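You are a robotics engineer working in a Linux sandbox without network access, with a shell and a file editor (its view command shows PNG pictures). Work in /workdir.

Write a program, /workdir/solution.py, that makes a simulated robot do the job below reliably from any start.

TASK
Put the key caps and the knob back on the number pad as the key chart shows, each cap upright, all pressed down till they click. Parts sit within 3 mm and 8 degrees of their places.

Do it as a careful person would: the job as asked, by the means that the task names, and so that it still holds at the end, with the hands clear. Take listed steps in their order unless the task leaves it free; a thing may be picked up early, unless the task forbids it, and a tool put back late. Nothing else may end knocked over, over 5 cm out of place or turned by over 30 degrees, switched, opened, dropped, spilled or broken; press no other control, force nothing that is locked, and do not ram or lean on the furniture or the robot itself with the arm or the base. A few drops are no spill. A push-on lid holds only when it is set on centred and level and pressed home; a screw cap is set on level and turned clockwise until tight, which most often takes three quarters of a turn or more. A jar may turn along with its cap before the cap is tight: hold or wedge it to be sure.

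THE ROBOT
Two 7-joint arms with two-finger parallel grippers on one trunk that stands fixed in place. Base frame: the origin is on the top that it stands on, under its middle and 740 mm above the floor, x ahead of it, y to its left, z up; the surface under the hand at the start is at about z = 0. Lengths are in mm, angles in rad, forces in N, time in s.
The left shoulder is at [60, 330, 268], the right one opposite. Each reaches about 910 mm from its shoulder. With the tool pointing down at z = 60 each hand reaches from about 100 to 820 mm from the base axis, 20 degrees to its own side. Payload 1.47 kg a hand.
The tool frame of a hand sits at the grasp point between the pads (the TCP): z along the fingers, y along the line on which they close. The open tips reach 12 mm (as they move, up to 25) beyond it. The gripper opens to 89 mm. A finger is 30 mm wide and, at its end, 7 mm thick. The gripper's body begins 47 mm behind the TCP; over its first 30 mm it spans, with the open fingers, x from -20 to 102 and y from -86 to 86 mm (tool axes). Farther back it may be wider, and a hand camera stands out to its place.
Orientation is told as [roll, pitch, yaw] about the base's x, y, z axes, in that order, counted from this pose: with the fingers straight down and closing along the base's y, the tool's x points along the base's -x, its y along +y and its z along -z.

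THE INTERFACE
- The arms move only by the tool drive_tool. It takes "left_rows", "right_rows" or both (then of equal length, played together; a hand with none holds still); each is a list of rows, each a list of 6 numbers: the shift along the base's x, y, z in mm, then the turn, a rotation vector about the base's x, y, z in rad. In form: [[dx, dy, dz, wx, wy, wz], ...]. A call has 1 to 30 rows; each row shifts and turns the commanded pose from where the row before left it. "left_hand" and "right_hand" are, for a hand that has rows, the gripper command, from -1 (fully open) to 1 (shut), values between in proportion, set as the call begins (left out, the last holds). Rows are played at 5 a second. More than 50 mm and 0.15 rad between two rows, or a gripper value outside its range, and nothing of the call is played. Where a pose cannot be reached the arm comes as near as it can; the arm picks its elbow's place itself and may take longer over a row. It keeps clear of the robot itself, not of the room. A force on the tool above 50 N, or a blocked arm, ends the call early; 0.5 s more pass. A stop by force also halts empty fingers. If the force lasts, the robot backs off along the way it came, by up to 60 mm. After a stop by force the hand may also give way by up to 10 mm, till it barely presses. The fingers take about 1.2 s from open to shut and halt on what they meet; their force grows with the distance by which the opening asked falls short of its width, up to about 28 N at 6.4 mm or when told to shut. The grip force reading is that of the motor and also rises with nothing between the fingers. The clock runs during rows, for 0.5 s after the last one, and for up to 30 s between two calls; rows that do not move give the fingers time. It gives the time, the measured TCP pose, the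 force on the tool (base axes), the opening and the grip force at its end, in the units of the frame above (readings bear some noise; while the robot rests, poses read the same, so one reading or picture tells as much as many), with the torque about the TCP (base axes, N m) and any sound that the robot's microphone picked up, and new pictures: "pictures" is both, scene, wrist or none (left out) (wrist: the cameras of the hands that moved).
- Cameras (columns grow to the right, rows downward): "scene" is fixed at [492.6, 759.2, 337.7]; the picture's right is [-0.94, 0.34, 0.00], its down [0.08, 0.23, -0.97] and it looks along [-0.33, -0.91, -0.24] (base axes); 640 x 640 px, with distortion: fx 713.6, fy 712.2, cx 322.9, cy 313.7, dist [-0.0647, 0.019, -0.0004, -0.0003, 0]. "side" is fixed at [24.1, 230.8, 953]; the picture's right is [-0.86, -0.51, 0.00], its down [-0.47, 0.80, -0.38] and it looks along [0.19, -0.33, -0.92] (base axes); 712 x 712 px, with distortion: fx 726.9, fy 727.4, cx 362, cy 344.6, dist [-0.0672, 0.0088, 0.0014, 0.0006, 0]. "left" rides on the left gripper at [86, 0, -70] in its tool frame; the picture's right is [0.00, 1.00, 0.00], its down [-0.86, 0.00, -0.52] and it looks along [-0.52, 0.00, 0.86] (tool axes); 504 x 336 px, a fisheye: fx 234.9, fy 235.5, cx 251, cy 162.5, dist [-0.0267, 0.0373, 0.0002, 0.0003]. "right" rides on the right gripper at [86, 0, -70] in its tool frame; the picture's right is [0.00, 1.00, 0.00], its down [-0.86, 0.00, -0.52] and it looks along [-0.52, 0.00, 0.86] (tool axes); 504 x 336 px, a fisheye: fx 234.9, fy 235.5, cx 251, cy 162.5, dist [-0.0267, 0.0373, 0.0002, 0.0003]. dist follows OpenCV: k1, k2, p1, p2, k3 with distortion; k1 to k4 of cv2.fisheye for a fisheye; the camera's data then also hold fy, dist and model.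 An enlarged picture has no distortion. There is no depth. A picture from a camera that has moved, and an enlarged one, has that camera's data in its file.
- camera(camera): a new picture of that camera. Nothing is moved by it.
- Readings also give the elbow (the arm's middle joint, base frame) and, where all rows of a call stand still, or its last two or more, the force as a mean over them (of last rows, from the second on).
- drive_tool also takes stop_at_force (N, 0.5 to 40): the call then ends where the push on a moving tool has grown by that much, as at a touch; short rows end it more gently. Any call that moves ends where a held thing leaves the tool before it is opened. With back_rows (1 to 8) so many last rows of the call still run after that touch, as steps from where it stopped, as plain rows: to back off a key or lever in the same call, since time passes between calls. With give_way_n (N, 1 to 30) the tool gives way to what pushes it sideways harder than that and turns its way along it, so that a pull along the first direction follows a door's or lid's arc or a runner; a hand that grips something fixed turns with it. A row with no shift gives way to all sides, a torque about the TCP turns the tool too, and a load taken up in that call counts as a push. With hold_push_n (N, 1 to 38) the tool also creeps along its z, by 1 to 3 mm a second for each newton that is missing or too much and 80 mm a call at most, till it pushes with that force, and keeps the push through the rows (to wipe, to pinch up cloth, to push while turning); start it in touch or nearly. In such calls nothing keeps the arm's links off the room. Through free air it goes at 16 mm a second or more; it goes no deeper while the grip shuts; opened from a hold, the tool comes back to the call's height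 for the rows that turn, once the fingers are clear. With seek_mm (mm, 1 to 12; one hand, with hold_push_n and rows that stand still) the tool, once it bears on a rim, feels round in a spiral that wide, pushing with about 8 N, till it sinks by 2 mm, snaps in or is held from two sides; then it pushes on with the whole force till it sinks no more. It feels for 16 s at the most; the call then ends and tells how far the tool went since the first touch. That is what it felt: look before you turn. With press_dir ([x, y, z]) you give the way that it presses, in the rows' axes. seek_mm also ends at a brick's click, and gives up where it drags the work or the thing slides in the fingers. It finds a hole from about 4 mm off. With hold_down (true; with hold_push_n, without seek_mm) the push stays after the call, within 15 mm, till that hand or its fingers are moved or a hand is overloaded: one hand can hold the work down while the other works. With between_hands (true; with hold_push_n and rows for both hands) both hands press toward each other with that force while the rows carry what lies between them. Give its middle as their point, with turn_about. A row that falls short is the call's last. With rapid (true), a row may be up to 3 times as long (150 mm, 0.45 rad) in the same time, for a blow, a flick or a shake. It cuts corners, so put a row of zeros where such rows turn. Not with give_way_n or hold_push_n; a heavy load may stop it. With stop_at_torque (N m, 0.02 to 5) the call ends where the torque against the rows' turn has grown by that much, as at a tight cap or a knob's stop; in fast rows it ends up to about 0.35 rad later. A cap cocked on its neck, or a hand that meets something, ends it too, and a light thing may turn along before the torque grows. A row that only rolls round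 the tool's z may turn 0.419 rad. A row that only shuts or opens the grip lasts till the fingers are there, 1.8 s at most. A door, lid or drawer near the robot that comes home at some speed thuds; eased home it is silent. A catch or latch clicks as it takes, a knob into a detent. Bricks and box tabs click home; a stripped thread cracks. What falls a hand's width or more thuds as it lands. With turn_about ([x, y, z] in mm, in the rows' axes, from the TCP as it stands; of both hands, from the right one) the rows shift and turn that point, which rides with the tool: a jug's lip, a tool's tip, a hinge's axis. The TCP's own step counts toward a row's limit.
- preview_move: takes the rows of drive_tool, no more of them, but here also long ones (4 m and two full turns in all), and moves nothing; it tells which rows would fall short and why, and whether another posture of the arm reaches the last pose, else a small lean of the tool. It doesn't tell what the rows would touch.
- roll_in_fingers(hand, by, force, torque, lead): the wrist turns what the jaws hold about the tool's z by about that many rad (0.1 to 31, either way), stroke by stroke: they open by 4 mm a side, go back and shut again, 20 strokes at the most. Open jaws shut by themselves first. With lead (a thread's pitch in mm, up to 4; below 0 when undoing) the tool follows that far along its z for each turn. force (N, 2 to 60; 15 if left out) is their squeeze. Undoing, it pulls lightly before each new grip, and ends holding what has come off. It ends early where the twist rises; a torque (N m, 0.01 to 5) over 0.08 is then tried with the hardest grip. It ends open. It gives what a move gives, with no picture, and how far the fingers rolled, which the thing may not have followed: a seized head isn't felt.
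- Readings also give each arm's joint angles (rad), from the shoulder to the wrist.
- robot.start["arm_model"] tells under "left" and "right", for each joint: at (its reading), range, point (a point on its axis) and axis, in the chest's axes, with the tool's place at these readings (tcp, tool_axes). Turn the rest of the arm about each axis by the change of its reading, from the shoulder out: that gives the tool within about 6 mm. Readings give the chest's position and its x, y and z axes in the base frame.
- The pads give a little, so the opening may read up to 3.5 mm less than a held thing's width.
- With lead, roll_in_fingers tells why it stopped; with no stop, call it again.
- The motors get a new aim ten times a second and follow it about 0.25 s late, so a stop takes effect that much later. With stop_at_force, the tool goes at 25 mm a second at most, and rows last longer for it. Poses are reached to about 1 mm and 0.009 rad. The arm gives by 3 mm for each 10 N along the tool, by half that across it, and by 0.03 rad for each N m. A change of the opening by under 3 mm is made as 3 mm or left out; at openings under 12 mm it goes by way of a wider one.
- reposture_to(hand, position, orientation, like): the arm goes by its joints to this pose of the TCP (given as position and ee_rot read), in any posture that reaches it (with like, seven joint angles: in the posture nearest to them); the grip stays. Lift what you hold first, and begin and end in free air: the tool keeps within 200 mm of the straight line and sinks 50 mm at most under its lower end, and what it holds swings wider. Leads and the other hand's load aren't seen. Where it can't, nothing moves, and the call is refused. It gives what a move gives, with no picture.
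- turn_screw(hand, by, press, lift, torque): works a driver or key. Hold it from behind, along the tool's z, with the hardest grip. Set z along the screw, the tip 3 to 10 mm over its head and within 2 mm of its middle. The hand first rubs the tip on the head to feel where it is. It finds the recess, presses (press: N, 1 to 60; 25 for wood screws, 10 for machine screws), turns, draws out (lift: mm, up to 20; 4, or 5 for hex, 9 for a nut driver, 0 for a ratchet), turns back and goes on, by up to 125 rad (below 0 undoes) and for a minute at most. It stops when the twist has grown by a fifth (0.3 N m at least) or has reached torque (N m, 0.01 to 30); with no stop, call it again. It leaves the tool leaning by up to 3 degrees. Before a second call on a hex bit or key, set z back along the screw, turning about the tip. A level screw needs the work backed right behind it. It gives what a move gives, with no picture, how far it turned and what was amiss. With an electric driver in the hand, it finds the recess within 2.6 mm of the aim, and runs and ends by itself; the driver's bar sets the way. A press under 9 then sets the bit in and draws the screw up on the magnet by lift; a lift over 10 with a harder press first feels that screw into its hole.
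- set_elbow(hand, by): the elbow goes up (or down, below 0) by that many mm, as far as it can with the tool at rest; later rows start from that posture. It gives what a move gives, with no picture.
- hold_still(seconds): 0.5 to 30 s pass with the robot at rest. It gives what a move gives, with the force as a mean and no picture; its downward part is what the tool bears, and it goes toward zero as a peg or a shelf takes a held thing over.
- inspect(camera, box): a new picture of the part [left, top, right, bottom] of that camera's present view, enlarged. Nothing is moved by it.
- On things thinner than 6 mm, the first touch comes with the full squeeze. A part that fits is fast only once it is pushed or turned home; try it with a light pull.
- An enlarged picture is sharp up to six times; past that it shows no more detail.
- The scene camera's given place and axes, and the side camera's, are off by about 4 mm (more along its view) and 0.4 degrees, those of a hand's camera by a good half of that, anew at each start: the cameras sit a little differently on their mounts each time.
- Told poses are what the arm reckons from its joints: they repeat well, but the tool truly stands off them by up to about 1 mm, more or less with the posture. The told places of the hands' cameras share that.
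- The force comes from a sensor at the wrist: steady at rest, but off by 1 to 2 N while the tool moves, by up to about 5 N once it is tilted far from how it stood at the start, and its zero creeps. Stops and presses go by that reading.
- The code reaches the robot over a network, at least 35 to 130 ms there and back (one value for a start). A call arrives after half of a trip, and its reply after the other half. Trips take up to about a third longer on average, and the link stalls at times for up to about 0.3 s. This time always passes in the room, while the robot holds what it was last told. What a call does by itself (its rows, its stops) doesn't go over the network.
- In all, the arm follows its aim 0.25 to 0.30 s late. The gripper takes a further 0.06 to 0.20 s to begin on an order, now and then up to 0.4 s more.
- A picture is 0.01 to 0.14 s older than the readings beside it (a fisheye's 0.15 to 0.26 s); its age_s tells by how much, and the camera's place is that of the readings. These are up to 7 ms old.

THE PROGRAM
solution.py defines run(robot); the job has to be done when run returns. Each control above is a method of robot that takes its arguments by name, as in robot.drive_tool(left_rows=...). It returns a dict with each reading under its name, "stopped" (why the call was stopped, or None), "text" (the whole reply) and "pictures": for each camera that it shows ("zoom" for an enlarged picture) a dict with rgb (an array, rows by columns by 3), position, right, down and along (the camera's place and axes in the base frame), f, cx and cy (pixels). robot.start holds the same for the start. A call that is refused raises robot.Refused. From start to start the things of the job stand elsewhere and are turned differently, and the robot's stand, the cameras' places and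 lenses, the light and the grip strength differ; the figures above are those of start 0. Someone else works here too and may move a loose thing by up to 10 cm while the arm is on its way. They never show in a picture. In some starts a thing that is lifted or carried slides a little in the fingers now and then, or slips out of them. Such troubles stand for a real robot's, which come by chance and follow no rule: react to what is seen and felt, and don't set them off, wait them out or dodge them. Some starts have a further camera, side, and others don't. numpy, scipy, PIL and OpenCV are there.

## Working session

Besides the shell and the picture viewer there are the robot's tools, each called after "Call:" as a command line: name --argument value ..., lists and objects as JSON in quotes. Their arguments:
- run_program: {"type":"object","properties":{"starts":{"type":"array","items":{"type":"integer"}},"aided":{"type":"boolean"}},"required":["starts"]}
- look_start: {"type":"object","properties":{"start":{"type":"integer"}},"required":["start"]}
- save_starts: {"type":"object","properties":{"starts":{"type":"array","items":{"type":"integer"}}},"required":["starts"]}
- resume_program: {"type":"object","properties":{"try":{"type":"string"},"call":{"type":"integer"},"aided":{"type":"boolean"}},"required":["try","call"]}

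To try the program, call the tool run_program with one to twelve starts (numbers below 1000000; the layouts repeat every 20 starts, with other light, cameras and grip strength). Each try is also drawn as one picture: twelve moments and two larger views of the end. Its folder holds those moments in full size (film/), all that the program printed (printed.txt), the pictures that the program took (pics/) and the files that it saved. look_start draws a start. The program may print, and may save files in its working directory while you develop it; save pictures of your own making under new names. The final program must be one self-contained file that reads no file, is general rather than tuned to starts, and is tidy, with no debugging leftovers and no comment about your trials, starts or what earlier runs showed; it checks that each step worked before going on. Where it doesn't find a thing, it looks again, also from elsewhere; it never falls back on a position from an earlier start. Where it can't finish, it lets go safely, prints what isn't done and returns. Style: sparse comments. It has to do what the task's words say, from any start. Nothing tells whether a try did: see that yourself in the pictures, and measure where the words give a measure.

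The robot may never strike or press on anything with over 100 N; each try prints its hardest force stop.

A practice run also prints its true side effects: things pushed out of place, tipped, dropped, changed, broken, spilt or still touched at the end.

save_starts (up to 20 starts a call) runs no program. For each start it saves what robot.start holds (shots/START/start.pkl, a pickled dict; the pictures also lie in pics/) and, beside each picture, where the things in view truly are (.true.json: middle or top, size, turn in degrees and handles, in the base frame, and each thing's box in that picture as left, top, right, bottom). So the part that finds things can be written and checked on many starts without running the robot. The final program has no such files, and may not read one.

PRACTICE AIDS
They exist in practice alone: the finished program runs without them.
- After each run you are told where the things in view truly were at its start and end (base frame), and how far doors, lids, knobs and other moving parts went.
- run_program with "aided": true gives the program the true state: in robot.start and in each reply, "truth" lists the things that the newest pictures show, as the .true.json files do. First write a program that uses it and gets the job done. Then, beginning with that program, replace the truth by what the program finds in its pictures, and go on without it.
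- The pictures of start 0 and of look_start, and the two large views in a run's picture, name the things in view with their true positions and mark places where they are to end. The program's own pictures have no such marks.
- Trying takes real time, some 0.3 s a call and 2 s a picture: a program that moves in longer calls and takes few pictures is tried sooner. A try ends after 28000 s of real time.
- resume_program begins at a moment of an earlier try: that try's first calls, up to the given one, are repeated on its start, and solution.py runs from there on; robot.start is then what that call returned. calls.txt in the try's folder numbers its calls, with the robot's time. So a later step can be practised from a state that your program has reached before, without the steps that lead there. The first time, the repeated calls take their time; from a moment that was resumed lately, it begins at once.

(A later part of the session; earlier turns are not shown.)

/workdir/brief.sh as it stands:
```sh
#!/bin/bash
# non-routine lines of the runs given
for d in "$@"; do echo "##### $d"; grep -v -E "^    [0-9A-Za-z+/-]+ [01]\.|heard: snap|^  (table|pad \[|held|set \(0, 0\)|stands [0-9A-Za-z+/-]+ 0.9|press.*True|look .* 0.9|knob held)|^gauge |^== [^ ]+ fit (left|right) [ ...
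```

```bash
cd /workdir; W=125 ./brief.sh runs/022_start{11,25} | grep -v -E "no view|^outline|^pad \[|^gauged|^chart|^read|^found|^ knob 0\.[6-9]|^ took|weak"
```

```text
##### runs/022_start11
FAKE PAD
TROUBLE x the grip missed [229.9 194.8 35.7] 12.0
FORCED DROP - 0.75 3
TROUBLE - forced drop [ 316.1 -107.4 79.9] 24.8
 shape - [ 316. -160. 14.] 4 0.753 [ 314.38 -158.9 6.89] tilt 96.056
== - shift right 30.772 [ 0.33 -0.23 0. 2.61 0.46 1.03 0.79] [ 316.46 -160.87 30.53] 18.087 248.6
 put down - 0.75 8.256 [-0.09 -0.28 0.13] [259.86 69.68 17.08] tilt 27.645
 ['stopped in row 9 (right hand): the held thing left the tool; the commanded pose is now the measured one'] [294.4 -5. 80.2]
TROUBLE 6 it slipped out of the fingers [294.4 -5. 80.2] 12.5
 shape 6 [345. 14. 14.] 4 0.708 [344.87 13.5 6.8 ] tilt 94.954
== 6 shift right 46.431 [ 0.87 -0.12 0. 2.63 -0.68 0.27 -2.12] [337.55 9.67 34.1 ] 19.82 491.0
 put down 6 1.0 7.46 [ 0.06 0.33 -0.19] [290.07 145.36 13.82] tilt 20.728
== Del fit right 11.875 [ 2.27 -0.1 -0.9 2.49 -0.12 0.72 -1.42] 3 676.4
FORCED DROP Del 1.0 11
TROUBLE Del forced drop [ 238.6 -104.7 79.9] 24.8
 shape Del [176. -98. 14.] 4 0.727 [179.15 -99.29 6.71] tilt 96.535
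== Del shift left 40.399 [ 1.41 0.02 0. 2.37 -0.37 0.71 -1.59] [168.74 -97.87 29.43] 20.255 54.0
 put down Del -0.25 48.763 [ 0.37 -0.19 -3.25] [230.39 24.97 6.62] tilt 96.354
 shape Del [232. 24. 14.] 4 0.69 [233.26 24.91 6.68] tilt 96.094
== Del shift right 31.491 [ 1.25 -0.09 0. 2.48 -0.36 0.78 -1.33] [223.24 28.09 29.43] 18.125 739.0
 ['stopped in row 4 (right hand): the held thing left the tool; the commanded pose is now the measured one'] [276.8 139.5 49.
TROUBLE Del it slipped out of the fingers [276.8 139.5 49.2] 8.0
 shape Del [196. 56. 14.] 4 0.663 [196.96 55.61 7.45] tilt 179.303
== Del shift right 65.733 [1.19 0.29 0. 1.96 0.07 1.34 0.13] [198.42 58.07 30.53] 17.999 844.7
 put down Del 1.0 7.797 [ 0.08 0.1 -0.1 ] [230.06 160.08 20.22] tilt 96.549
== Del fit right 19.386 [ 0.39 0.51 0.9 1.95 -0.5 0.93 1.46] 0 882.3
FORCED DROP Del 1.0 11
TROUBLE Del forced drop [232.2 -98.7 79.7] 24.8
 reposture off [ 1.8 0. -1.9 0.95 0. 2.19 -1.5 ] [-0.29 0. 0.19 0.95 0. 2.19 -1.5 ]
FORCED DROP 5 0.9 14
TROUBLE 5 forced drop [278.9 -92.6 80.2] 24.8
FORCED DROP Enter 1.0 15
TROUBLE Enter forced drop [ 254.9 -123.1 79.9] 24.8
 shape Enter [277.27 -78.65 25. ] 4 0.629 [ 258.53 -127.31 21.69] tilt 4.991
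 shape Enter [ 258.53 -127.31 21.69] 4 0.609 [ 257.1 -127.62 19.46] tilt 165.496
== Enter shift left 70.652 [1.16 0.61 0. 1.43 0.01 1.55 0.02] [ 262.7 -139.7 41.98] 37.328 1182.5
 put down Enter 1.0 2.654 [ 0.29 -0.44 6.63] [ 260.26 -200.42 18.19] tilt 110.676
 shape Enter [ 271. -189. 14.] 4 0.663 [ 272.07 -188.68 7.08] tilt 179.436
== Enter shift left 63.356 [ 1.35 0.59 0. 1.54 -0.41 1.28 -0.88] [ 266.25 -194.05 29.83] 37.2 1234.5
 refused left [ 1.07 0.52 -0.02 1.68 0.01 0.94 -0.92] [ 1.35 0.59 0. 1.54 -0.41 1.28 -0.88]
 refused left [ 1.03 0.33 -0.02 1.96 0.01 0.85 -0.96] [ 1.35 0.59 0. 1.54 -0.41 1.28 -0.88]
 refused left [ 1. 0.18 0.02 1.53 -0. 1.43 -0.95] [ 1.35 0.59 0. 1.54 -0.41 1.28 -0.88]
 refused left [ 1.15 0.59 0.06 1.57 -0.04 0.99 -1.93] [ 1.35 0.59 0. 1.54 -0.41 1.28 -0.88]
TROUBLE Enter there is no free way for the arm [ 285.6 -237.8 110.2] 43.5
 shape Enter [ 271. -191. 14.] 4 0.666 [ 272.23 -190.04 6.2 ] tilt 179.142
== Enter shift right 63.153 [ 0.63 -0.15 0. 2.5 -0.05 1.24 -0.08] [ 282.07 -181.06 29.9 ] 37.2 918.9
 put down Enter 1.0 44.4 [-1.19 -0.58 8.39] [273.92 39.42 18.19] tilt 97.629
== + shift right 20.601 [ 0.04 -0.15 0. 2.54 0. 0.75 -1.42] [ 433.27 -316.02 25.71] 37.2 1317.8
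 put down + 0.0 0.657 [ 1.06 0.62 -0.1 ] [ 351.06 -199.38 6.77] tilt 0.0
 set (1.2, 0) [ 1.17 0.36 24.71] True [ 0.57 0.4 21.52] home 21.3 [-1.1 0.6 0.5]
 set (-1.2, 0) [-1.27 -0.79 24.42] True [-0.22 0.29 20.52] home 21.3 [0.6 0.5 1.1]
== 0 shift left 48.761 [1.35 0.56 0. 1.6 0.3 0.98 1.5 ] [ 146.59 -274.46 28.67] 37.2 1358.9
TROUBLE 0 the arm fell short [ 146.5 -274.8 111.4] 44.4
== 0 shift left 49.04 [1.35 0.55 0. 1.6 0.3 0.98 1.49] [ 147.13 -273.09 28.67] 37.2 1458.2
TROUBLE 0 the arm fell short [ 147.8 -273.1 112.5] 44.0
== 0 shift left 54.996 [1.28 0.57 0. 1.61 0.53 1.02 1.3 ] [ 149.97 -272.48 29.83] 37.2 1481.3
TROUBLE 0 the arm fell short [ 150.2 -271.9 106.5] 44.0
== 0 shift left 72.245 [ 1.14 0.54 0. 1.84 1.27 1.04 -2.25] [ 150.12 -267.8 27.05] 40.262 1504.8
 put down 0 1.0 0.73 [-0.34 -0.56 0.12] [ 229.67 -200.58 7.73] tilt 0.218
FORCED DROP 0 0.9 17
TROUBLE 0 forced drop [231.2 -48.7 82. ] 24.8
 shape 0 [152. -45. 14.] 4 0.637 [148.05 -44.37 8.08] tilt 96.552
== 0 shift right 32.7 [ 1.27 -0.19 0. 2.53 0.01 1.05 0.02] [151.36 -34.61 28.65] 37.491 1438.7
 put down 0 1.0 17.642 [-0.07 0.26 7.26] [304.83 55.23 17.45] tilt 24.932
 shape knob [ 395. -138. 14.] 4 0.806 [ 394.42 -134.85 7.5 ] tilt 0.911
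FORCED DROP knob 0.75 18
TROUBLE knob forced drop [ 346.1 -105.3 79.4] 26.0
 shape knob [361. -94. 14.] 4 0.828 [358.5 -91.49 7.02] tilt 91.372
== knob shift right 56.289 [ 0.7 -0.23 0. 2.68 -0.27 0.48 -2.39] [364.37 -90.44 29.43] 18.357 1738.7
 put down knob 0.0 1.027 [-0.11 0.25 -1.73] [ 379.84 -169.89 7.42] tilt 91.794
 shape knob [ 380. -168. 14.] 4 0.792 [ 380.18 -169.09 6.15] tilt 91.902
== knob shift left 28.449 [0.94 0.42 0. 1.85 0.3 0.75 1.99] [ 381.64 -164.63 29.39] 14.683 1594.2
 ['stopped in row 3 (left hand): the held thing left the tool; the commanded pose is now the measured one'] [ 381.9 -165.6 10
TROUBLE knob it slipped out of the fingers [ 381.9 -165.6 109.8] 6.4
 shape knob [ 366. -240. 14.] 4 0.809 [ 365.42 -242.55 8.1 ] tilt 90.561
== knob shift left 28.712 [0.99 0.73 0. 1.31 0.28 1.13 1.39] [ 369.48 -240.2 29.39] 14.566 1837.6
 ['stopped in row 13 (left hand): the held thing left the tool; the commanded pose is now the measured one'] [ 367.9 -205.2 1
TROUBLE knob it slipped out of the fingers [ 367.9 -205.2 111.2] 7.6
 shape knob [ 285. -178. 14.] 4 0.81 [ 282.44 -177.12 7.12] tilt 90.663
== knob shift left 34.148 [ 1.24 0.35 0. 1.93 -0.33 0.83 -1.61] [ 277.76 -177.43 29.4 ] 15.123 1882.7
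 put down knob 1.0 1.635 [ 0.48 0.13 -0.42] [ 275.5 -199.9 15. ] tilt 19.045
 shape knob [ 280. -197. 14.] 4 0.711 [ 281.12 -197.19 8.22] tilt 0.486
Seated: 19 not [] drops 7
##### runs/022_start25
FORCED DROP 8 0.75 6
TROUBLE 8 forced drop [303. 135.4 79.6] 24.8
== 8 shift right 37.93 [1.14 0.36 0. 1.89 0. 0.89 0.42] [285.42 165.33 26.48] 21.92 314.3
 put down 8 0.0 0.312 [0.5 0.68 0.08] [305.48 -49.36 6.97] tilt 0.161
 ['stopped in row 4 (right hand): the held thing left the tool; the commanded pose is now the measured one'] [301.2 -53.8 80.
TROUBLE 8 it slipped out of the fingers [301.2 -53.8 80.1] 10.8
 shape 8 [254. -24. 14.] 4 0.717 [254.78 -24.1 7.58] tilt 95.566
== 8 shift left 33.29 [ 1.13 0.08 0. 2.23 -0.15 1.04 -0.46] [254.9 -23. 29.43] 18.099 49.2
 put down 8 1.0 6.784 [-0.46 0.08 0.47] [ 214.57 -199.98 20.85] tilt 23.951
 ['stopped in row 12 (left hand): the held thing left the tool; the commanded pose is now the measured one'] [257.6 -42.6 79.
TROUBLE 8 it slipped out of the fingers [257.6 -42.6 79.7] 9.6
 shape 8 [272. -62. 14.] 4 0.665 [272.83 -62.85 6.85] tilt 94.725
== 8 shift left 33.678 [ 1.14 -0.02 0. 2.43 -0.35 0.6 -1.95] [268.25 -61.75 29.43] 18.156 521.0
 put down 8 1.0 7.249 [ 0.17 0.08 -0.27] [ 230.13 -214.88 14.43] tilt 23.221
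 ['stopped in row 5 (left hand): the held thing left the tool; the commanded pose is now the measured one'] [243.7 32.5 80.2]
TROUBLE 5 it slipped out of the fingers [243.7 32.5 80.2] 12.4
 shape 5 [252. 7. 14.] 4 0.693 [252.27 7.99 7.18] tilt 94.31
== 5 shift left 28.067 [ 1.17 -0.15 0. 2.54 -0.36 0.79 -1.31] [242.59 3.88 29.43] 18.055 637.8
 put down 5 -0.251 47.821 [ 0.25 -0.36 -2.79] [245.27 -20.41 7.18] tilt 94.31
 shape 5 [245. -21. 14.] 4 0.713 [244.72 -20.99 7.63] tilt 94.958
== 5 shift right 28.485 [ 1.1 -0.35 0. 2.78 -0.31 0.54 -2.2 ] [235.1 -25.21 29.43] 18.115 443.6
 put down 5 -0.25 47.95 [ 0.09 0.28 -2.25] [230.04 -19.64 7.32] tilt 94.901
 shape 5 [230. -20. 14.] 4 0.67 [230.33 -19.7 6.61] tilt 94.8
== 5 shift right 33.78 [ 1.15 -0.37 0. 2.79 -0.32 0.55 -2.16] [220.73 -23.97 29.43] 18.003 746.1
 put down 5 -0.252 47.871 [ 0.48 0.39 -2.85] [230.45 -19.59 6.62] tilt 94.857
 shape 5 [229. -20. 14.] 4 0.664 [229.69 -19.97 6.23] tilt 94.863
== 5 shift left 36.52 [ 1.24 -0.1 0. 2.48 -0.35 0.8 -1.27] [225.32 -21.7 29.43] 18.18 699.5
 put down 5 -0.248 47.58 [ 0.79 -0.67 -4. ] [230.79 -20.67 6.13] tilt 94.863
 shape 5 [231. -21. 14.] 4 0.719 [230.75 -20.79 7.48] tilt 94.061
== 5 shift right 40.538 [ 1.15 -0.36 0. 2.78 -0.34 0.57 -2.06] [220.84 -24.3 29.43] 18.072 810.3
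 put down 5 -0.248 47.763 [-0.32 0.57 -1.85] [229.68 -19.43 7.6 ] tilt 94.175
 shape 5 [230. -21. 14.] 4 0.746 [230.18 -20.27 7.25] tilt 93.454
== 5 shift right 43.412 [ 1.14 -0.34 0. 2.77 -0.34 0.57 -2.07] [225.76 -21.85 29.43] 18.018 913.8
 put down 5 -0.246 47.742 [ 0.19 -0.14 -2.05] [230.32 -20.17 7.23] tilt 93.226
 shape 5 [230. -21. 14.] 4 0.698 [230.58 -20.78 6.55] tilt 93.778
== 5 shift left 41.144 [ 1.24 -0.1 0. 2.49 -0.36 0.79 -1.3 ] [226.15 -22.36 29.43] 18.009 867.5
 put down 5 -0.253 47.768 [ 0.6 0.33 -3.75] [230.62 -19.71 6.15] tilt 93.836
 shape 5 [230. -19. 14.] 4 0.717 [229.67 -19.55 7.23] tilt 94.627
== 5 shift left 47.85 [ 1.36 -0.09 0. 2.49 -0.61 0.86 -1.08] [216.48 -23.14 30.53] 18.081 1024.9
 put down 5 -0.449 48.295 [-1.03 -0.05 -2.8 ] [243.97 -35.05 7.23] tilt 94.627
 shape 5 [244. -35. 14.] 4 0.727 [243.79 -35.29 7.54] tilt 95.359
== 5 shift left 53.792 [ 1.12 -0.04 0. 2.43 -0. 0.76 -1.75] [238.01 -36.91 26.54] 18.036 1073.8
 put down 5 -0.002 47.571 [ 0.08 -0.34 -2.37] [245.01 -35.26 7.73] tilt 95.245
 shape 5 [245. -35. 14.] 4 0.734 [244.86 -34.96 7.68] tilt 94.983
== 5 shift left 50.361 [ 1.23 -0.05 0. 2.44 -0.36 0.77 -1.37] [234.74 -37.84 29.43] 18.112 1125.6
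 put down 5 -0.25 47.852 [-0.43 0.19 -2.73] [229.57 -34.8 7.38] tilt 94.982
 shape 5 [229. -35. 14.] 4 0.716 [229.09 -35. 7.47] tilt 94.472
== 5 shift left 58.632 [ 1.25 -0.08 0. 2.47 -0.37 0.76 -1.41] [224.49 -35.98 29.43] 18.114 1177.1
 put down 5 -0.25 47.693 [ 0.88 -0.06 -2.56] [230.89 -35.1 7.47] tilt 94.472
 ['stopped in row 4 (left hand): the held thing left the tool; the commanded pose is now the measured one'] [156.9 48.9 80.3]
TROUBLE 3 it slipped out of the fingers [156.9 48.9 80.3] 12.8
== 3 fit right 14.108 [ 1.42 -0.11 0. 2.54 0. 0.71 1.53] 3 979.3
FORCED DROP 3 0.9 7
TROUBLE 3 forced drop [250.3 92.1 81.4] 24.8
 shape 3 [165. 84. 14.] 4 0.7 [164.77 83.13 6.08] tilt 172.821
== 3 shift left 64.992 [ 1.29 -0.34 0. 2.68 -0.16 1.02 -0.49] [161.56 73.12 29.43] 18.019 1240.4
 put down 3 1.0 21.2 [0.75 0.11 2.93] [350.81 -34.87 13.64] tilt 101.241
 shape 3 [349. -27. 14.] 4 0.762 [348.44 -25.81 7.66] tilt 95.929
== 3 shift right 28.679 [ 0.71 -0.09 0. 2.5 0.38 0.65 1.73] [351.11 -35.98 29.43] 18.185 1295.4
 put down 3 1.0 12.831 [ 0.18 -0.5 -0.65] [365.26 174.56 9.47] tilt 23.909
 ['stopped in row 8 (right hand): the held thing left the tool; the commanded pose is now the measured one'] [299.5 128.7 80.
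TROUBLE 3 it slipped out of the fingers [299.5 128.7 80.2] 8.4
FORCED DROP 1 1.0 11
TROUBLE 1 forced drop [259.5 125.3 79.6] 24.8
 shape 1 [356. 168. 14.] 4 0.678 [357.15 166.36 7.03] tilt 93.42
== 1 shift right 31.167 [0.94 0.5 0. 1.67 0.29 1.03 1.23] [361.38 164.32 29.43] 18.12 1675.0
 put down 1 1.0 10.783 [-0.41 -0.56 -0.02] [349.59 189.46 14.5 ] tilt 21.686
FORCED DROP 2 0.9 12
TROUBLE 2 forced drop [242.2 114.9 80.1] 24.8
 shape 2 [140. 102. 14.] 4 0.694 [140.61 101.16 7.05] tilt 95.71
== 2 shift right 28.114 [1.26 0.1 0. 2.24 0.31 0.9 1.07] [151.12 101.07 29.43] 18.144 1792.6
 put down 2 1.0 10.588 [-0.65 0.76 -0.07] [349.31 190.73 9.85] tilt 24.32
== 4 shift right 42.157 [ 0.72 0.35 0.9 2.15 -0.59 0.6 -2.48] [ 51.35 206.72 29.41] 21.92 1860.5
 put down 4 -0.25 4.016 [ 0.08 0.12 -0.15] [320.19 190.17 6.73] tilt 0.522
FORCED DROP 4 0.75 13
TROUBLE 4 forced drop [276.4 116.5 79.9] 24.8
 shape 4 [268. 217. 14.] 4 0.753 [267.95 215.53 7.16] tilt 93.938
== 4 shift right 36.645 [ 1.28 0.58 0. 1.52 -0.23 1.18 -0.91] [268.68 214.69 29.43] 18.132 1943.1
 put down 4 1.0 9.945 [ 0.16 -0.74 -0.37] [320.25 189.32 19.42] tilt 22.375
FORCED DROP 4 0.9 13
TROUBLE 4 forced drop [264.7 94.5 79.9] 24.8
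 shape 4 [303. 158. 14.] 4 0.753 [303.11 156.8 7.04] tilt 179.232
== 4 shift left 61.129 [ 0.34 -0.19 0. 2.56 0.4 1.09 0.67] [314.59 164.22 30.53] 17.999 1568.4
 put down 4 1.0 10.581 [-0.5 -0.19 -0.33] [ 229.51 -200.15 9.92] tilt 97.256
 shape 4 [ 229. -200. 14.] 4 0.762 [ 229.9 -199.72 7.12] tilt 94.538
== 4 shift left 41.311 [ 1.27 0.41 0. 1.82 -0. 0.91 -1.28] [ 224.91 -203.06 26.5 ] 18.192 2085.4
 put down 4 1.0 1.066 [ 0.23 -0.53 -0.75] [ 230.22 -200.48 10.78] tilt 37.414
== 6 shift right 25.372 [1.34 0.41 0. 1.82 0.32 0.91 1.46] [146.54 228.63 29.43] 18.0 2035.1
 put down 6 -0.25 0.156 [-0.46 0.18 -0.01] [319.52 190.19 6.84] tilt 0.0
== Del fit right 26.544 [ 1.48 0.34 0. 1.96 0. 0.84 -1.81] 3 2230.0
FORCED DROP Del 0.6 15
TROUBLE Del forced drop [209.1 112.6 80. ] 24.8
== 0 shift left 19.333 [ 1.11 0.44 0. 1.77 -0. 0.93 0.4 ] [ 314.33 -180.07 25.71] 37.2 2161.3
 put down 0 0.0 0.108 [ 0.37 -0.97 0.02] [ 305.25 -185.96 7.54] tilt 0.62
== 0 shift left 21.333 [ 1.13 0.45 0. 1.77 -0. 0.93 0.41] [ 305.65 -185.14 25.71] 37.2 2332.5
 put down 0 0.0 0.118 [ 0.28 -0.28 -0.12] [ 305.28 -185.22 7.34] tilt 0.115
== 0 shift right 26.843 [-0.06 -0.43 0.45 2.72 0.48 0.99 -2.39] [ 304.9 -183.34 28.67] 37.2 2303.2
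 put down 0 0.25 1.37 [-0.29 -0.01 -0.08] [ 304.62 -185.18 6.85] tilt 0.742
== 0 shift right 28.846 [-0.06 -0.43 0.45 2.73 0.48 1. 0.75] [ 303.81 -183.9 28.67] 37.2 2397.3
 put down 0 -0.25 1.641 [0.2 0.16 0.14] [ 305.09 -184.87 7.04] tilt 0.5
== 0 shift left 29.333 [ 1.13 0.42 0. 1.8 -0. 0.92 0.43] [ 299.29 -180.05 25.71] 37.2 2368.7
 reposture off [ 1.8 0. -1.9 0.95 0. 2.19 -1.5 ] [-0.02 -0. -0.08 0.95 0. 2.19 -1.5 ]
 put down 0 0.0 0.114 [ 0.34 0.34 -0.05] [ 290.41 -184.72 7.5 ] tilt 0.528
== 0 fit left 37.202 [ 1.54 0.48 -0.45 1.8 0.26 0.92 -1.29] 1 2469.4
FORCED DROP 0 0.75 16
TROUBLE 0 forced drop [254.1 30.9 80. ] 24.8
 shape 5 [232. -37. 14.] 4 0.761 [231.95 -36.47 6.59] tilt 96.483
== 5 shift right 58.835 [ 1.18 -0.34 0. 2.73 -0.37 0.7 -1.61] [221.46 -35.71 29.43] 19.975 2568.4
 put down 5 -0.253 48.096 [-0.25 0.73 -3.88] [244.75 -49.27 5.79] tilt 96.483
 shape 5 [251. -50. 14.] 4 0.662 [251.75 -50.16 6.89] tilt 93.5
== 5 shift right 53.411 [ 1.09 -0.34 0. 2.74 -0.37 0.69 -1.64] [247.09 -49.55 29.43] 18.089 2621.9
 put down 5 -0.251 47.686 [-0.35 0.24 -2.53] [244.65 -49.76 6.79] tilt 93.5
 shape 5 [245. -50. 14.] 4 0.676 [244.82 -50.07 7.09] tilt 95.533
== 5 shift right 58.327 [ 1.13 -0.36 0. 2.75 -0.37 0.7 -1.61] [234.39 -48.74 29.43] 18.163 2675.4
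 put down 5 -0.248 48.443 [-0.19 0.3 -3.02] [229.8 -49.72 6.59] tilt 95.532
 shape 5 [230. -50. 14.] 4 0.628 [230.38 -50.24 6.11] tilt 96.521
== 5 shift right 63.274 [ 1.17 -0.27 0. 2.64 -0.32 0.86 -1.1 ] [226.64 -47.38 29.43] 18.054 2729.3
 put down 5 -0.25 47.66 [-0.25 0.52 -4.19] [229.78 -49.44 5.41] tilt 96.521
 shape 5 [230. -49. 14.] 4 0.644 [230.37 -49.51 6.8 ] tilt 95.101
== 5 shift left 66.662 [ 1.18 -0.15 0. 2.61 -0.26 0.48 -2.44] [226.75 -46.5 29.43] 18.143 2508.5
 ['stopped in row 11 (left hand): the held thing left the tool; the commanded pose is now the measured one'] [284. -96.2 110.
TROUBLE 5 it slipped out of the fingers [284. -96.2 110.3] 6.8
 shape 5 [ 310. -156. 14.] 4 0.735 [ 310.61 -155.02 7.82] tilt 179.921
== 5 shift left 97.018 [ 1.27 0.54 0. 1.62 -0.41 1.24 -0.88] [ 301.14 -164.87 30.53] 18.0 2843.7
TROUBLE 5 it slipped out of the fingers [ 301.3 -165.4 110. ] 6.0
 ['heard: thud'] [ 301.1 -165.1 109.6]
 shape 5 [273.5 90.64 25. ] 4 0.287 [321.35 46.81 26.54] tilt 133.715
 shape 5 [370. 203. 14.] 4 0.741 [371.57 203.44 7.41] tilt 95.793
== 5 shift left 84.401 [ 0.5 -0.32 0. 2.72 -0.37 0.72 -1.54] [372.33 204.26 29.43] 19.928 2938.7
 put down 5 -0.25 47.796 [ 1.33 -0.45 -3.07] [351.28 189.57 7.12] tilt 95.75
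 shape 5 [352. 190. 14.] 4 0.774 [351.33 189.23 7.42] tilt 95.734
== 5 shift right 72.297 [ 0.27 0.54 0.9 1.93 -0.74 0.73 -2.38] [344.13 181.57 29.43] 18.155 2795.1
 put down 5 1.0 5.812 [ 0.27 0.73 -0.37] [350.22 190.75 9.6 ] tilt 24.002
 shape knob [388. -76. 14.] 4 0.777 [388.24 -76.47 7.56] tilt 1.18
FORCED DROP knob 0.3 18
TROUBLE knob forced drop [345. -5.2 79.7] 25.6
 shape knob [378. -23. 14.] 4 0.809 [378.38 -20.96 7.06] tilt 91.446
== knob shift right 28.375 [0.77 0.08 0. 2.27 0. 0.78 0.14] [383.24 -17.43 26.46] 15.145 3144.0
 put down knob -0.001 47.655 [-0.53 0.33 -2.2 ] [334.47 -49.67 6.86] tilt 91.503
 shape knob [335. -50. 14.] 4 0.83 [334.86 -50.26 6.85] tilt 92.262
== knob shift left 27.697 [0.84 0.16 0. 2.17 0.33 0.86 1.25] [338.65 -47.49 29.4 ] 15.183 2998.9
 put down knob 1.0 17.2 [-0.08 0.45 -0.26] [ 274.94 -124.59 14.95] tilt 20.691
 shape knob [ 280. -117. 14.] 4 0.75 [ 279.85 -117.63 8.07] tilt 1.113
Seated: 19 not [] drops 10
```

```bash
cd /workdir && W=125 ./brief.sh runs/022_start{32,18,20,27} | grep -v -E "no view|^outline|^pad \[|^gauged|^chart|^read|^found|^ knob 0\.[6-9]|^ took|weak|forced drop|stopped in row" | sed -E 's/\[ ?(-?[0-9.]+ ){6}-?[0-9.]+ ?\]//'
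```

```text
##### runs/022_start32
TROUBLE / it slipped out of the fingers [327. 46.2 79.9] 11.9
 shape / [351. 33. 14.] 4 0.707 [350.92 31.51 7.97] tilt 179.081
== / shift right 61.296  [352.11 45.12 30.53] 18.0 115.0
 put down / 1.0 2.447 [-0.35 0.04 -0.49] [229.69 190.16 10.41] tilt 96.137
 shape / [228. 190. 14.] 4 0.682 [228.29 190.27 7.76] tilt 95.066
== / shift right 38.3  [229.18 189.59 29.43] 18.031 163.0
 put down / 1.0 1.266 [ 0.1 -0.82 -0.59] [230.1 189.15 20.66] tilt 23.503
FORCED DROP 8 0.75 2
 shape 8 [305. 90. 14.] 4 0.674 [304.24 87.8 7.63] tilt 96.713
== 8 shift right 46.573  [297.06 92.46 30.84] 20.227 316.4
 put down 8 -0.45 1.347 [ 0.4 -0.25 0.69] [290.48 174.79 13.79] tilt 32.941
TROUBLE 9 the grip missed [175.3 59. 36.5] 11.9
== 9 fit right 20.649  3 419.5
FORCED DROP 1 1.0 5
 shape 1 [287.38 -23.4 25. ] 4 0.561 [272.1 20.83 23.27] tilt 17.795
 shape 1 [272.1 20.83 23.27] 4 0.754 [271.77 20.17 24.03] tilt 16.81
 reads 1 0.997
== 1 shift right 23.295  [272.75 30.2 45.31] 18.023 564.9
 put down 1 0.0 0.131 [-0.65 -0.13 0.1 ] [304.41 84.96 7.99] tilt 2.213
TROUBLE Del it slipped out of the fingers [240.2 -10.5 80.1] 12.4
 shape Del [ 167. -102. 14.] 4 0.733 [ 167.56 -102.8 7.79] tilt 179.109
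== Del shift right 67.935  [169.22 -89.24 32.79] 18.001 690.0
 put down Del 1.0 26.826 [ 0.12 -0.49 -0.29] [230.01 204.42 10.17] tilt 97.563
 shape Del [230. 203. 14.] 4 0.718 [229.89 203.38 7.93] tilt 93.812
== Del shift right 39.738  [229.89 203.38 26.93] 18.113 743.9
 put down Del 1.0 1.146 [ 0.59 0.16 -0.19] [230.58 190.2 16.82] tilt 36.173
 set (1.2, 0) [ 0.35 1.21 24.36] True [-0.55 1.41 22.56] home 21.3 [0.8 0. 1. ]
 set (-1.2, 0) [ 0.15 -0.74 24.26] True [-0.24 -1.2 19.26] home 21.3 [0.3 0.3 1.8]
FAKE PAD
FORCED DROP 3 1.0 13
 shape 3 [291. 317. 14.] 4 0.515 [315.07 306.41 10.12] tilt 105.324
 shape 3 [205. 323. 14.] 4 0.406 [203.41 308.14 13.2 ] tilt 94.065
 shape 3 [304. 319. 14.] 4 0.497 [315.35 309.3 14.58] tilt 97.688
 shape 3 [324. 325. 14.] 4 0.509 [313.61 305.17 13.35] tilt 112.294
 shape 3 [288.69 -23.28 25. ] 4 0.717 [230.33 -1.43 23.1 ] tilt 94.1
 shape 3 [230.33 -1.43 23.1 ] 4 0.77 [230.51 -1.13 22.28] tilt 95.872
== 3 shift left 63.924  [228.83 4.63 48.82] 15.619 1216.2
 put down 3 0.0 1.046 [ 0.06 0.09 -1.81] [290.11 85.13 8.28] tilt 95.643
 shape 3 [291. 85. 14.] 4 0.71 [290.66 85.06 8.44] tilt 93.888
== 3 shift right 28.334  [300.69 88.21 29.43] 18.034 870.0
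 put down 3 1.0 6.078 [-0.16 -0.07 0.02] [289.79 129.92 10.44] tilt 22.101
FORCED DROP Enter 1.0 14
 shape Enter [232. -86. 14.] 4 0.662 [231.9 -87.72 7.64] tilt 95.612
== Enter shift left 25.895  [228.81 -97.56 28.66] 37.366 1398.7
 put down Enter 1.0 2.283 [ 0.21 0.03 -0.81] [ 230.17 -154.96 9.66] tilt 23.993
FORCED DROP 0 0.6 15
== 0 shift left 19.502  [ 305.32 -133.79 25.71] 37.2 1500.5
 put down 0 0.0 0.328 [0.64 0.36 0.13] [ 275.61 -154.72 7.46] tilt 0.458
TROUBLE 0 it slipped out of the fingers [252.2 -31.5 80.1] 12.4
== 0 fit left 10.42  3 1560.7
== 4 fit right 27.061  2 1352.2
FORCED DROP 4 0.6 16
 shape 4 [182. 88. 14.] 4 0.709 [184.74 87.31 8.58] tilt 96.02
== 4 shift left 28.287  [183.52 76.87 29.43] 18.052 1610.5
 put down 4 1.0 44.024 [-0.33 0.09 0.01] [229.78 100.01 10.33] tilt 24.748
== 2 fit right 15.448  3 1736.1
 shape knob [ 342. -124. 14.] 4 0.755 [ 342.88 -125.33 8.97] tilt 1.319
FORCED DROP knob 0.3 18
 shape knob [ 267. -132. 14.] 4 0.796 [ 264.61 -133.16 8.22] tilt 90.018
== knob shift left 24.547  [ 267.49 -136.87 29.4 ] 15.154 1703.4
TROUBLE knob it slipped out of the fingers [ 274.2 -129.2 111.1] 6.5
 shape knob [ 261. -138. 14.] 4 0.819 [ 261.59 -137.07 7.38] tilt 89.282
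== knob shift right 26.569  [ 265.71 -134.82 29.4 ] 15.243 1848.6
 put down knob 1.0 36.243 [-0.22 -0.18 -0.28] [289.78 84.75 14.33] tilt 17.954
 shape knob [286. 84. 14.] 4 0.744 [285.23 84.1 8.97] tilt 1.315
Seated: 19 not [] drops 7
##### runs/022_start18
FORCED DROP 2 0.6 6
 shape 2 [289. -56. 14.] 4 0.735 [289.39 -57.29 6.97] tilt 94.919
== 2 shift right 47.325  [279.29 -49.19 32.09] 18.015 355.8
 put down 2 -0.45 3.859 [ 0.15 -0.13 -0.24] [260.31 -20.09 10.24] tilt 26.737
== Esc fit right 11.568  3 429.2
TROUBLE Del the grip missed [269.8 49.2 36.2] 12.1
== - fit right 19.582  1 567.8
FORCED DROP - 0.6 13
== 4 fit left 18.254  2 700.4
FORCED DROP 4 0.9 14
 shape 4 [260. 48. 14.] 4 0.709 [260.01 49.84 7.11] tilt 93.343
== 4 shift left 27.935  [268.18 43.23 29.43] 18.068 835.0
 put down 4 1.0 26.604 [ 0.24 -0.33 -0.98] [290.06 54.82 9.38] tilt 21.844
== 1 fit left 11.172  2 909.5
== Enter shift left 22.277  [ 301.44 -382.07 28.67] 37.2 957.3
 put down Enter 0.25 0.332 [ 0.69 0.01 -0.26] [245.69 -19.97 7.24] tilt 0.202
== 0 shift left 25.823  [ 183.8 -314.15 28.67] 37.2 1027.7
 put down 0 -0.25 1.515 [ 0.61 -0.46 -0.05] [230.61 -20.46 7.45] tilt 0.16
 shape knob [ 339. -296. 14.] 4 0.832 [ 339.42 -296.97 7.52] tilt 3.819
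Seated: 19 not [] drops 3
##### runs/022_start20
FORCED DROP x 0.9 2
 shape x [357. 109. 14.] 4 0.684 [357.97 110.03 7.14] tilt 94.735
== x shift right 27.959  [347.46 109.98 29.43] 18.108 198.5
 put down x 1.0 2.422 [ 0.37 0.23 -1.35] [350.27 160.17 8.94] tilt 23.231
FORCED DROP 8 1.0 4
 shape 8 [275. 2.08 25. ] 4 0.646 [287.49 11.35 26.14] tilt 1.897
 shape 8 [287.49 11.35 26.14] 4 0.743 [287.33 11.62 24.39] tilt 2.564
 reads 8 0.996
== 8 seat right 0.013  384.4
FORCED DROP 6 1.0 6
FORCED DROP 5 1.0 11
 shape 5 [321. 320. 14.] 4 0.508 [313.46 305.54 12.19] tilt 111.578
 shape 5 [200. 319. 14.] 4 0.431 [203.39 307.16 13.44] tilt 90.528
 shape 5 [271.35 2.47 25. ] 4 0.652 [256.96 10.91 25.9 ] tilt 94.569
 shape 5 [256.96 10.91 25.9 ] 4 0.704 [258.54 10.91 25.22] tilt 97.118
== 5 shift left 124.667  [257.15 11.81 57.33] 22.895 780.2
TROUBLE 5 the grip missed [258.4 9.8 61.3] 5.6
FORCED DROP 3 1.0 11
FORCED DROP + 0.9 12
 shape + [ 309. -105. 14.] 4 0.647 [ 312.58 -104.01 7.1 ] tilt 95.607
== + shift left 28.119  [ 302.96 -100.26 28.66] 37.308 920.5
 put down + 1.0 4.181 [ 0.26 -0.03 -0.48] [ 290.28 -155.06 9.6 ] tilt 24.102
FORCED DROP + 0.75 12
== + shift right 19.333  [278.83 -77.51 25.71] 37.2 595.6
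 put down + 0.0 0.087 [ 0.11 0.31 -0.01] [ 275.11 -109.69 7.26] tilt 0.115
FORCED DROP 0 0.3 14
 shape 0 [ 271. -159. 14.] 4 0.696 [ 270.79 -159.27 7.56] tilt 179.017
== 0 shift left 57.679  [ 274.49 -172.07 29.83] 37.2 1155.0
 put down 0 1.0 2.635 [ 0.18 -0.02 -0.03] [ 275.18 -170.02 9.68] tilt 95.913
 shape 0 [ 273. -170. 14.] 4 0.664 [ 274.81 -169.72 7.44] tilt 96.909
== 0 shift left 31.485  [ 267.66 -177.16 28.66] 37.38 1205.9
 put down 0 1.0 1.505 [0.21 0.05 0.76] [ 260.26 -184.89 10.85] tilt 25.805
== 4 shift right 39.625  [70.12 73.6 30.53] 18.0 1068.8
 put down 4 -0.45 0.857 [ 0.03 0.13 -0.4 ] [229.98 115.13 6.85] tilt 0.103
 set (1.2, 0) [-1.72 -0.37 24.26] True [-1.42 0.53 23.46] home 21.3 [ 0.4 -0.2 0.8]
 set (-1.2, 0) [ 1.75 -0.41 24.96] True [ 2.05 0.52 23.66] home 21.3 [ 0.5 -0.5 0.8]
 set (0, 1.2) [ 0.38 0.96 24.16] True [ 0.18 0.39 20.86] home 21.3 [ 0.1 -1.6 -0.4]
== 2 shift right 30.194  [114.44 12.38 29.43] 18.0 1365.2
 put down 2 -0.25 0.36 [-0.15 0.47 -0.08] [229.94 115.39 7.2 ] tilt 0.483
 put down 2 0.0 0.454 [-0.18 0.09 0.1 ] [244.88 115.15 7.44] tilt 0.228
 put down 2 0.0 0.084 [-0.14 0.1 0.95] [244.75 115.15 8.36] tilt 0.62
== 2 fit right 13.143  3 1509.5
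FORCED DROP 2 1.0 16
 shape 2 [ 522. -310. 14.] 3 0.351 [ 553.66 -301.39 13.17] tilt 151.846
 shape 2 [ 535. -311. 14.] 3 0.261 [ 524.74 -300.78 11.3 ] tilt 108.481
 shape 2 [ 548. -313. 14.] 3 0.303 [ 584.98 -297.61 7.81] tilt 117.242
 shape 2 [273.65 1.03 25. ] 4 0.603 [258.47 10.99 25.7 ] tilt 96.414
 shape 2 [258.47 10.99 25.7 ] 4 0.626 [258.5 10.56 26.09] tilt 94.556
== 2 shift left 137.142  [269.5 10.79 58.57] 15.536 1612.1
 put down 2 0.0 0.348 [ 0.26 -0.07 -1.96] [275.33 115.06 11.24] tilt 94.212
 shape 2 [282. 114. 14.] 4 0.703 [284.3 114.36 6.92] tilt 95.577
== 2 shift right 36.328  [283.05 124.8 29.43] 18.105 1671.9
 put down 2 1.0 3.016 [-0.23 -0.47 -0.81] [259.74 129.55 9.63] tilt 23.671
 shape 2 [273.65 1.03 25. ] 4 0.494 [246.81 13.14 26.51] tilt 104.531
 shape 2 [246.81 13.14 26.51] 4 0.611 [246.8 12.02 26.82] tilt 74.792
== 2 shift right 93.757  [246.8 12.02 58.59] 21.227 1795.7
 put down 2 1.0 6.576 [ 0.23 -0.58 -0.51] [335.19 174.31 10.16] tilt 18.15
 shape knob [425. -72. 14.] 4 0.818 [426.69 -72.25 8.71] tilt 6.275
Seated: 19 not [] drops 9
##### runs/022_start27
TROUBLE Esc the grip missed [ 405.4 -113.3 38.8] 11.8
FORCED DROP 4 1.0 6
 shape 4 [349. 67. 14.] 4 0.688 [348.81 66.5 7.56] tilt 95.772
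== 4 shift right 25.486  [352.59 76.31 29.43] 18.15 373.1
 put down 4 1.0 2.814 [ 0.13 -0.42 -0.68] [350.14 174.54 9.82] tilt 24.382
 reposture off  [ 0.88 0.01 0.49 2.4 -0.01 0.73 1.54]
FORCED DROP Del 0.3 11
 shape Del [273. 101. 14.] 4 0.646 [273.13 99.41 8.93] tilt 94.768
== Del shift left 28.301  [270.79 89.16 29.43] 18.123 59.8
 put down Del 1.0 47.186 [-0.67 0.29 0.31] [319.39 145.28 10.3 ] tilt 23.034
FORCED DROP Del 0.6 11
 shape Del [368. 74. 14.] 4 0.721 [366.8 72.93 7.88] tilt 95.307
== Del shift right 28.524  [361.89 82.23 29.43] 18.178 652.5
 put down Del 1.0 2.567 [ 0.27 -0.13 -1.11] [380.24 129.86 9.4 ] tilt 23.63
FORCED DROP Enter 0.9 12
== Enter shift right 20.345  [324.33 -93.62 25.71] 37.2 846.2
 put down Enter 0.0 0.249 [ 0.54 -0.27 -0.27] [ 320.54 -140.32 7.2 ] tilt 0.309
FORCED DROP - 0.6 13
 shape - [ 198. -197. 14.] 4 0.628 [ 198.29 -196.12 8.29] tilt 96.723
== - shift left 40.546  [ 198.76 -182.46 30.53] 20.05 985.6
 put down - 1.0 14.604 [-0.74 -0.09 1.16] [ 364.26 -170.11 13.09] tilt 22.148
FORCED DROP 7 0.9 14
 shape 7 [224. -70. 14.] 4 0.622 [224.99 -68.1 7.79] tilt 92.722
== 7 shift left 30.187  [225.38 -67.06 29.43] 18.07 1132.0
 put down 7 1.0 1.897 [ 0.05 -0.79 0.14] [ 245.11 -155.82 20.26] tilt 21.734
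== + fit left 10.78  0 1240.1
== 0 shift left 31.63  [ 180.04 -222.52 26.5 ] 18.0 1283.2
 put down 0 0.0 0.076 [ 0.35 -0.56 -0.39] [ 230.43 -200.57 7.57] tilt 0.405
 shape knob [ 436. -186. 14.] 4 0.736 [ 436.32 -185.26 9.98] tilt 0.694
FORCED DROP knob 1.0 18
 shape knob [381. -84. 14.] 4 0.779 [383. -85.31 8.77] tilt 90.374
== knob shift left 26.706  [377.13 -94.02 29.4 ] 15.214 1431.5
 put down knob 1.0 1.255 [-0.06 -0.35 -0.95] [ 379.97 -125.33 11.59] tilt 18.926
 shape knob [ 380. -121. 14.] 4 0.769 [ 381.02 -121.99 9.26] tilt 2.11
Seated: 19 not [] drops 7
```

```bash
cd /workdir && grep -n -A22 "== 5 shift left 124" runs/022_start20/log.txt | cut -c1-170 | sed -E 's/array\(//g; s/np\.float(32|64)//g; s/ +/ /g'; echo; grep -n -A75 "== 2 shift right 30" runs/022_start20/log.txt | grep -v -E "outline|:pad|-pad|no view" | cut -c1-190 | sed -E 's/array\(//g; s/np\.float(32|64)//g; s/ +/ /g'; grep -h "^TROUBLE.*row" runs/022*/log.txt | cut -c1-200; grep -A8 "FAKE" runs/022_start{11,32}/log.txt | cut -c1-150
```

```text
148:== 5 shift left 124.667 [0.92 0.11 0. 2.11 0.15 1.35 0.28] [257.15 11.81 57.33] 22.895 780.2
149-TROUBLE 5 the grip missed [258.4 9.8 61.3] 5.6
150-== 3 fit left 1.612 [ 1.3 0.22 0. 2.13 0. 0.79 -2.02] 1 803.3
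151- look 3 3 0.996 [ 190. -141.54 13.95] [ 0.31 1.45 -0. ] 169.495
152- table -0.053 z err 0.14 0 xy [ 0.1 -0.06]
153-FORCED DROP 3 1.0 11
154-TROUBLE 3 forced drop [252.4 7.7 79.9] 24.8
155-outline 0.86 [274. 2. 14.] 1.6
156-pad [2, 16] [266.99 1.15 -0.67 -1.57]
157-== 3 fit left 5.978 [ 1.18 0.14 0. 2.23 0. 0.76 -0.37] 0 832.1
158- look 3 3 0.996 [237.97 -96.28 13.95] [0.11 1.46 0. ] 1.297
159- table 0.059 z err 0.229 0 xy [0.33 0.28]
160- pad [0.17 0.74 0. 0. ] free z 0.065 -89.724 9 9
161- held 3 0.97 [-0.45 -1.11 0.01] gap 14.4
162- set (0, 0) [-0.32 -0.32 25. ] True [-0.02 -0.02 20.1 ] home 21.305 [-0.1 0.9 -0.2]
163- stands 3 0.992 [ 0.11 -0.72 0. ] -0.231
164- ['heard: snap'] [248.7 -8.1 56.1]
165- press 1.0 -0.1 [-2.4 4. 11.8] True
166-== + fit left 0.972 [ 0.94 0.57 0. 1.61 0. 0.97 -2.26] 0 867.4
167- look + + 0.997 [ 417.84 -154.78 13.95] [-0.25 0.9 -0. ] -92.565
168- table 0.147 z err 0.34 4 xy [ 0.06 -0.42]
169-FORCED DROP + 0.9 12
170-TROUBLE + forced drop [282. -31.5 79.5] 24.3

246:== 2 shift right 30.194 [ 1.31 -0.14 0. 2.49 0.24 0.95 0.74] [114.44 12.38 29.43] 18.0 1365.2
247- look 2 2 0.995 [110.07 12.29 14.26] [5.28 4.08 0. ] -156.236
248- took 16.0 18.0 [ 0.28 -0.27 -0.29] [-4.78 -0.34 24.11]
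249- put down 2 -0.25 0.36 [-0.15 0.47 -0.08] [229.94 115.39 7.2 ] tilt 0.483
250-== 2 fit right 0.706 [1.21 0.18 0. 2.18 0. 0.78 2.37] 2 1399.0
251- look 2 2 0.994 [228.96 114.5 14.26] [-0.04 -0.53 0. ] -157.012
252- table 0.329 z err -0.342 0 xy [-0.66 0.1 ]
253- pad [ 1.33 0.47 -0. 0. ] free z -0.559 -89.783 10 10
254- held 2 0.946 [ 1.32 0.43 -0. ] gap 14.7
255-TROUBLE 2 stopped in row 2 (right hand): the force on the tool changed by as much as was asked; the commanded pose now lies on the row's line, as far along as the tool got [248.5 12.6 
256- put down 2 0.0 0.454 [-0.18 0.09 0.1 ] [244.88 115.15 7.44] tilt 0.228
261-== 2 fit right 8.146 [ 1.18 0.19 0. 2.17 0. 0.78 -0.39] 3 1442.0
262- look 2 2 0.994 [243.69 115.05 14.29] [2.17 2.31 0. ] -89.884
263- table 0.359 z err 0.029 0 xy [0.31 0.25]
264- pad [ 1.24 1.51 -0. -0. ] free z -0.472 -89.988 9 8
265- held 2 0.965 [0.42 1.12 0. ] gap 14.4
266-TROUBLE 2 stopped in row 2 (right hand): the force on the tool changed by as much as was asked; the commanded pose now lies on the row's line, as far along as the tool got [248.6 13.2 
267- put down 2 0.0 0.084 [-0.14 0.1 0.95] [244.75 115.15 8.36] tilt 0.62
272-== 2 fit right 13.143 [ 1.18 0.19 0. 2.17 0. 0.78 -0.39] 3 1509.5
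273- look 2 2 0.993 [244.49 114.75 14.33] [2.28 2.89 0. ] -90.294
274- table 0.359 z err -0.071 1 xy [0.81 1.25]
275-FORCED DROP 2 1.0 16
276-TROUBLE 2 forced drop [248.5 -23.8 80. ] 24.8
281- route [np.int32(15), 1] 15
283- shape 2 [ 522. -310. 14.] 3 0.351 [ 553.66 -301.39 13.17] tilt 151.846
287- shape 2 [ 535. -311. 14.] 3 0.261 [ 524.74 -300.78 11.3 ] tilt 108.481
290- route [np.int32(2), 1] 2
291- route [np.int32(13), 1] 13
292- route [np.int32(15), 1] 15
293- shape 2 [ 548. -313. 14.] 3 0.303 [ 584.98 -297.61 7.81] tilt 117.242
294- route [np.int32(17), 1] 17
295- shape 2 [273.65 1.03 25. ] 4 0.603 [258.47 10.99 25.7 ] tilt 96.414
296- shape 2 [258.47 10.99 25.7 ] 4 0.626 [258.5 10.56 26.09] tilt 94.556
297-== 2 shift left 137.142 [ 0.99 -0.19 0. 2.47 0. 0.86 -2.13] [269.5 10.79 58.57] 15.536 1612.1
298- took 14.1 15.536 [0.2 0.11 0.33] [11.14 -0.04 32.84]
299- put down 2 0.0 0.348 [ 0.26 -0.07 -1.96] [275.33 115.06 11.24] tilt 94.212
300- shape 2 [282. 114. 14.] 4 0.703 [284.3 114.36 6.92] tilt 95.577
301-== 2 shift right 36.328 [ 1.17 0.4 0. 1.8 -0.13 1.17 -0.46] [283.05 124.8 29.43] 18.105 1671.9
302- took 17.6 18.105 [-0.15 0.4 0.27] [-4.88 0.06 24.79]
303- put down 2 1.0 3.016 [-0.23 -0.47 -0.81] [259.74 129.55 9.63] tilt 23.671
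304- shape 2 [273.65 1.03 25. ] 4 0.494 [246.81 13.14 26.51] tilt 104.531
305- shape 2 [246.81 13.14 26.51] 4 0.611 [246.8 12.02 26.82] tilt 74.792
306-== 2 shift right 93.757 [ 1.07 -0.16 0. 2.45 0. 0.86 1.11] [246.8 12.02 58.59] 21.227 1795.7
307- took 17.6 21.227 [-0.1 0.28 0.61] [ 0.01 0.24 32.38]
308- put down 2 1.0 6.576 [ 0.23 -0.58 -0.51] [335.19 174.31 10.16] tilt 18.15
309-== 2 fit left 3.951 [ 0.52 -0.35 0. 2.76 0. 0.73 0.49] 2 1728.2
310- look 2 2 0.993 [327.75 175.14 14. ] [-1.66 0. 0. ] -91.178
311- table -0.053 z err 0.04 1 xy [-0.05 -0.14]
312- pad [-0.43 1.94 0. 0. ] free z 0.017 -89.816 11 11
313- held 2 0.958 [-0.7 -0.09 0. ] gap 14.7
314- set (0, 0) [ 0.14 0.25 24.34] True [-0.16 -0.15 20.94] home 21.502 [-0.9 0.3 0.6]
315- stands 2 0.983 [-0.71 -0.55 0. ] 1.952
316- ['heard: snap'] [248.4 12.7 56.1]
317- press 0.95 -0.15 [-2.7 3.5 12.8] True
318-== 5 fit right 4.076 [ 1.15 0.25 0. 2.08 0. 0.81 -0.01] 2 1835.5
319- look 5 5 0.996 [265.05 127.55 14.34] [-0.71 0.42 -0. ] -23.233
320- table 0.371 z err -0.283 0 xy [0.05 0.45]
321- pad [ 1.73 -0.26 0. -0. ] free z 0.041 -89.848 12 12
TROUBLE 2 stopped in row 2 (right hand): the force on the tool changed by as much as was asked; the commanded pose now lies on the row's line, as far along as the tool got [248.5  12.6  72.1] 14.7
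TROUBLE 2 stopped in row 2 (right hand): the force on the tool changed by as much as was asked; the commanded pose now lies on the row's line, as far along as the tool got [248.6  13.2  72.3] 14.7
runs/022_start11/log.txt:FAKE PAD
runs/022_start11/log.txt-  look x x 0.996 [229.78 194.6   13.9 ] [-1.04  2.64 -0.  ] -80.538
runs/022_start11/log.txt-  table -0.36 z err -0.052 1 xy [0.12 0.3 ]
runs/022_start11/log.txt-TROUBLE x the grip missed [229.9 194.8  35.7] 12.0
runs/022_start11/log.txt-   weak Esc 0.927 [328.91 -41.53  14.  ]
runs/022_start11/log.txt-outline 0.907 [276. -78.  14.] 1.72
runs/022_start11/log.txt-pad [8, 18] [269.09 -79.23  -0.21  -1.42]
runs/022_start11/log.txt-== x fit right 5.563 [ 1.12  0.39  0.    1.88  0.    0.87 -2.34] 0 160.3
runs/022_start11/log.txt-  look x x 0.996 [297.83 161.28  13.86] [-0.48 -1.3  -0.  ] -71.63
--
runs/022_start32/log.txt:FAKE PAD
runs/022_start32/log.txt-  look 3 3 0.997 [ 181.27 -125.8    14.24] [ 1.46 -1.72 -0.  ] -146.249
runs/022_start32/log.txt-  table 0.34 z err -0.252 1 xy [-0.47  0.4 ]
runs/022_start32/log.txt-FORCED DROP 3 1.0 13
runs/022_start32/log.txt-TROUBLE 3 forced drop [238.5  22.   80.6] 24.8
runs/022_start32/log.txt-outline 0.832 [288. -22.  14.] 1.44
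runs/022_start32/log.txt-pad [0, 18] [282.55 -22.46  -1.55  -1.7 ]
runs/022_start32/log.txt-  shape 3 [291. 317.  14.] 4 0.515 [315.07 306.41  10.12] tilt 105.324
runs/022_start32/log.txt-  shape 3 [205. 323.  14.] 4 0.406 [203.41 308.14  13.2 ] tilt 94.065
```

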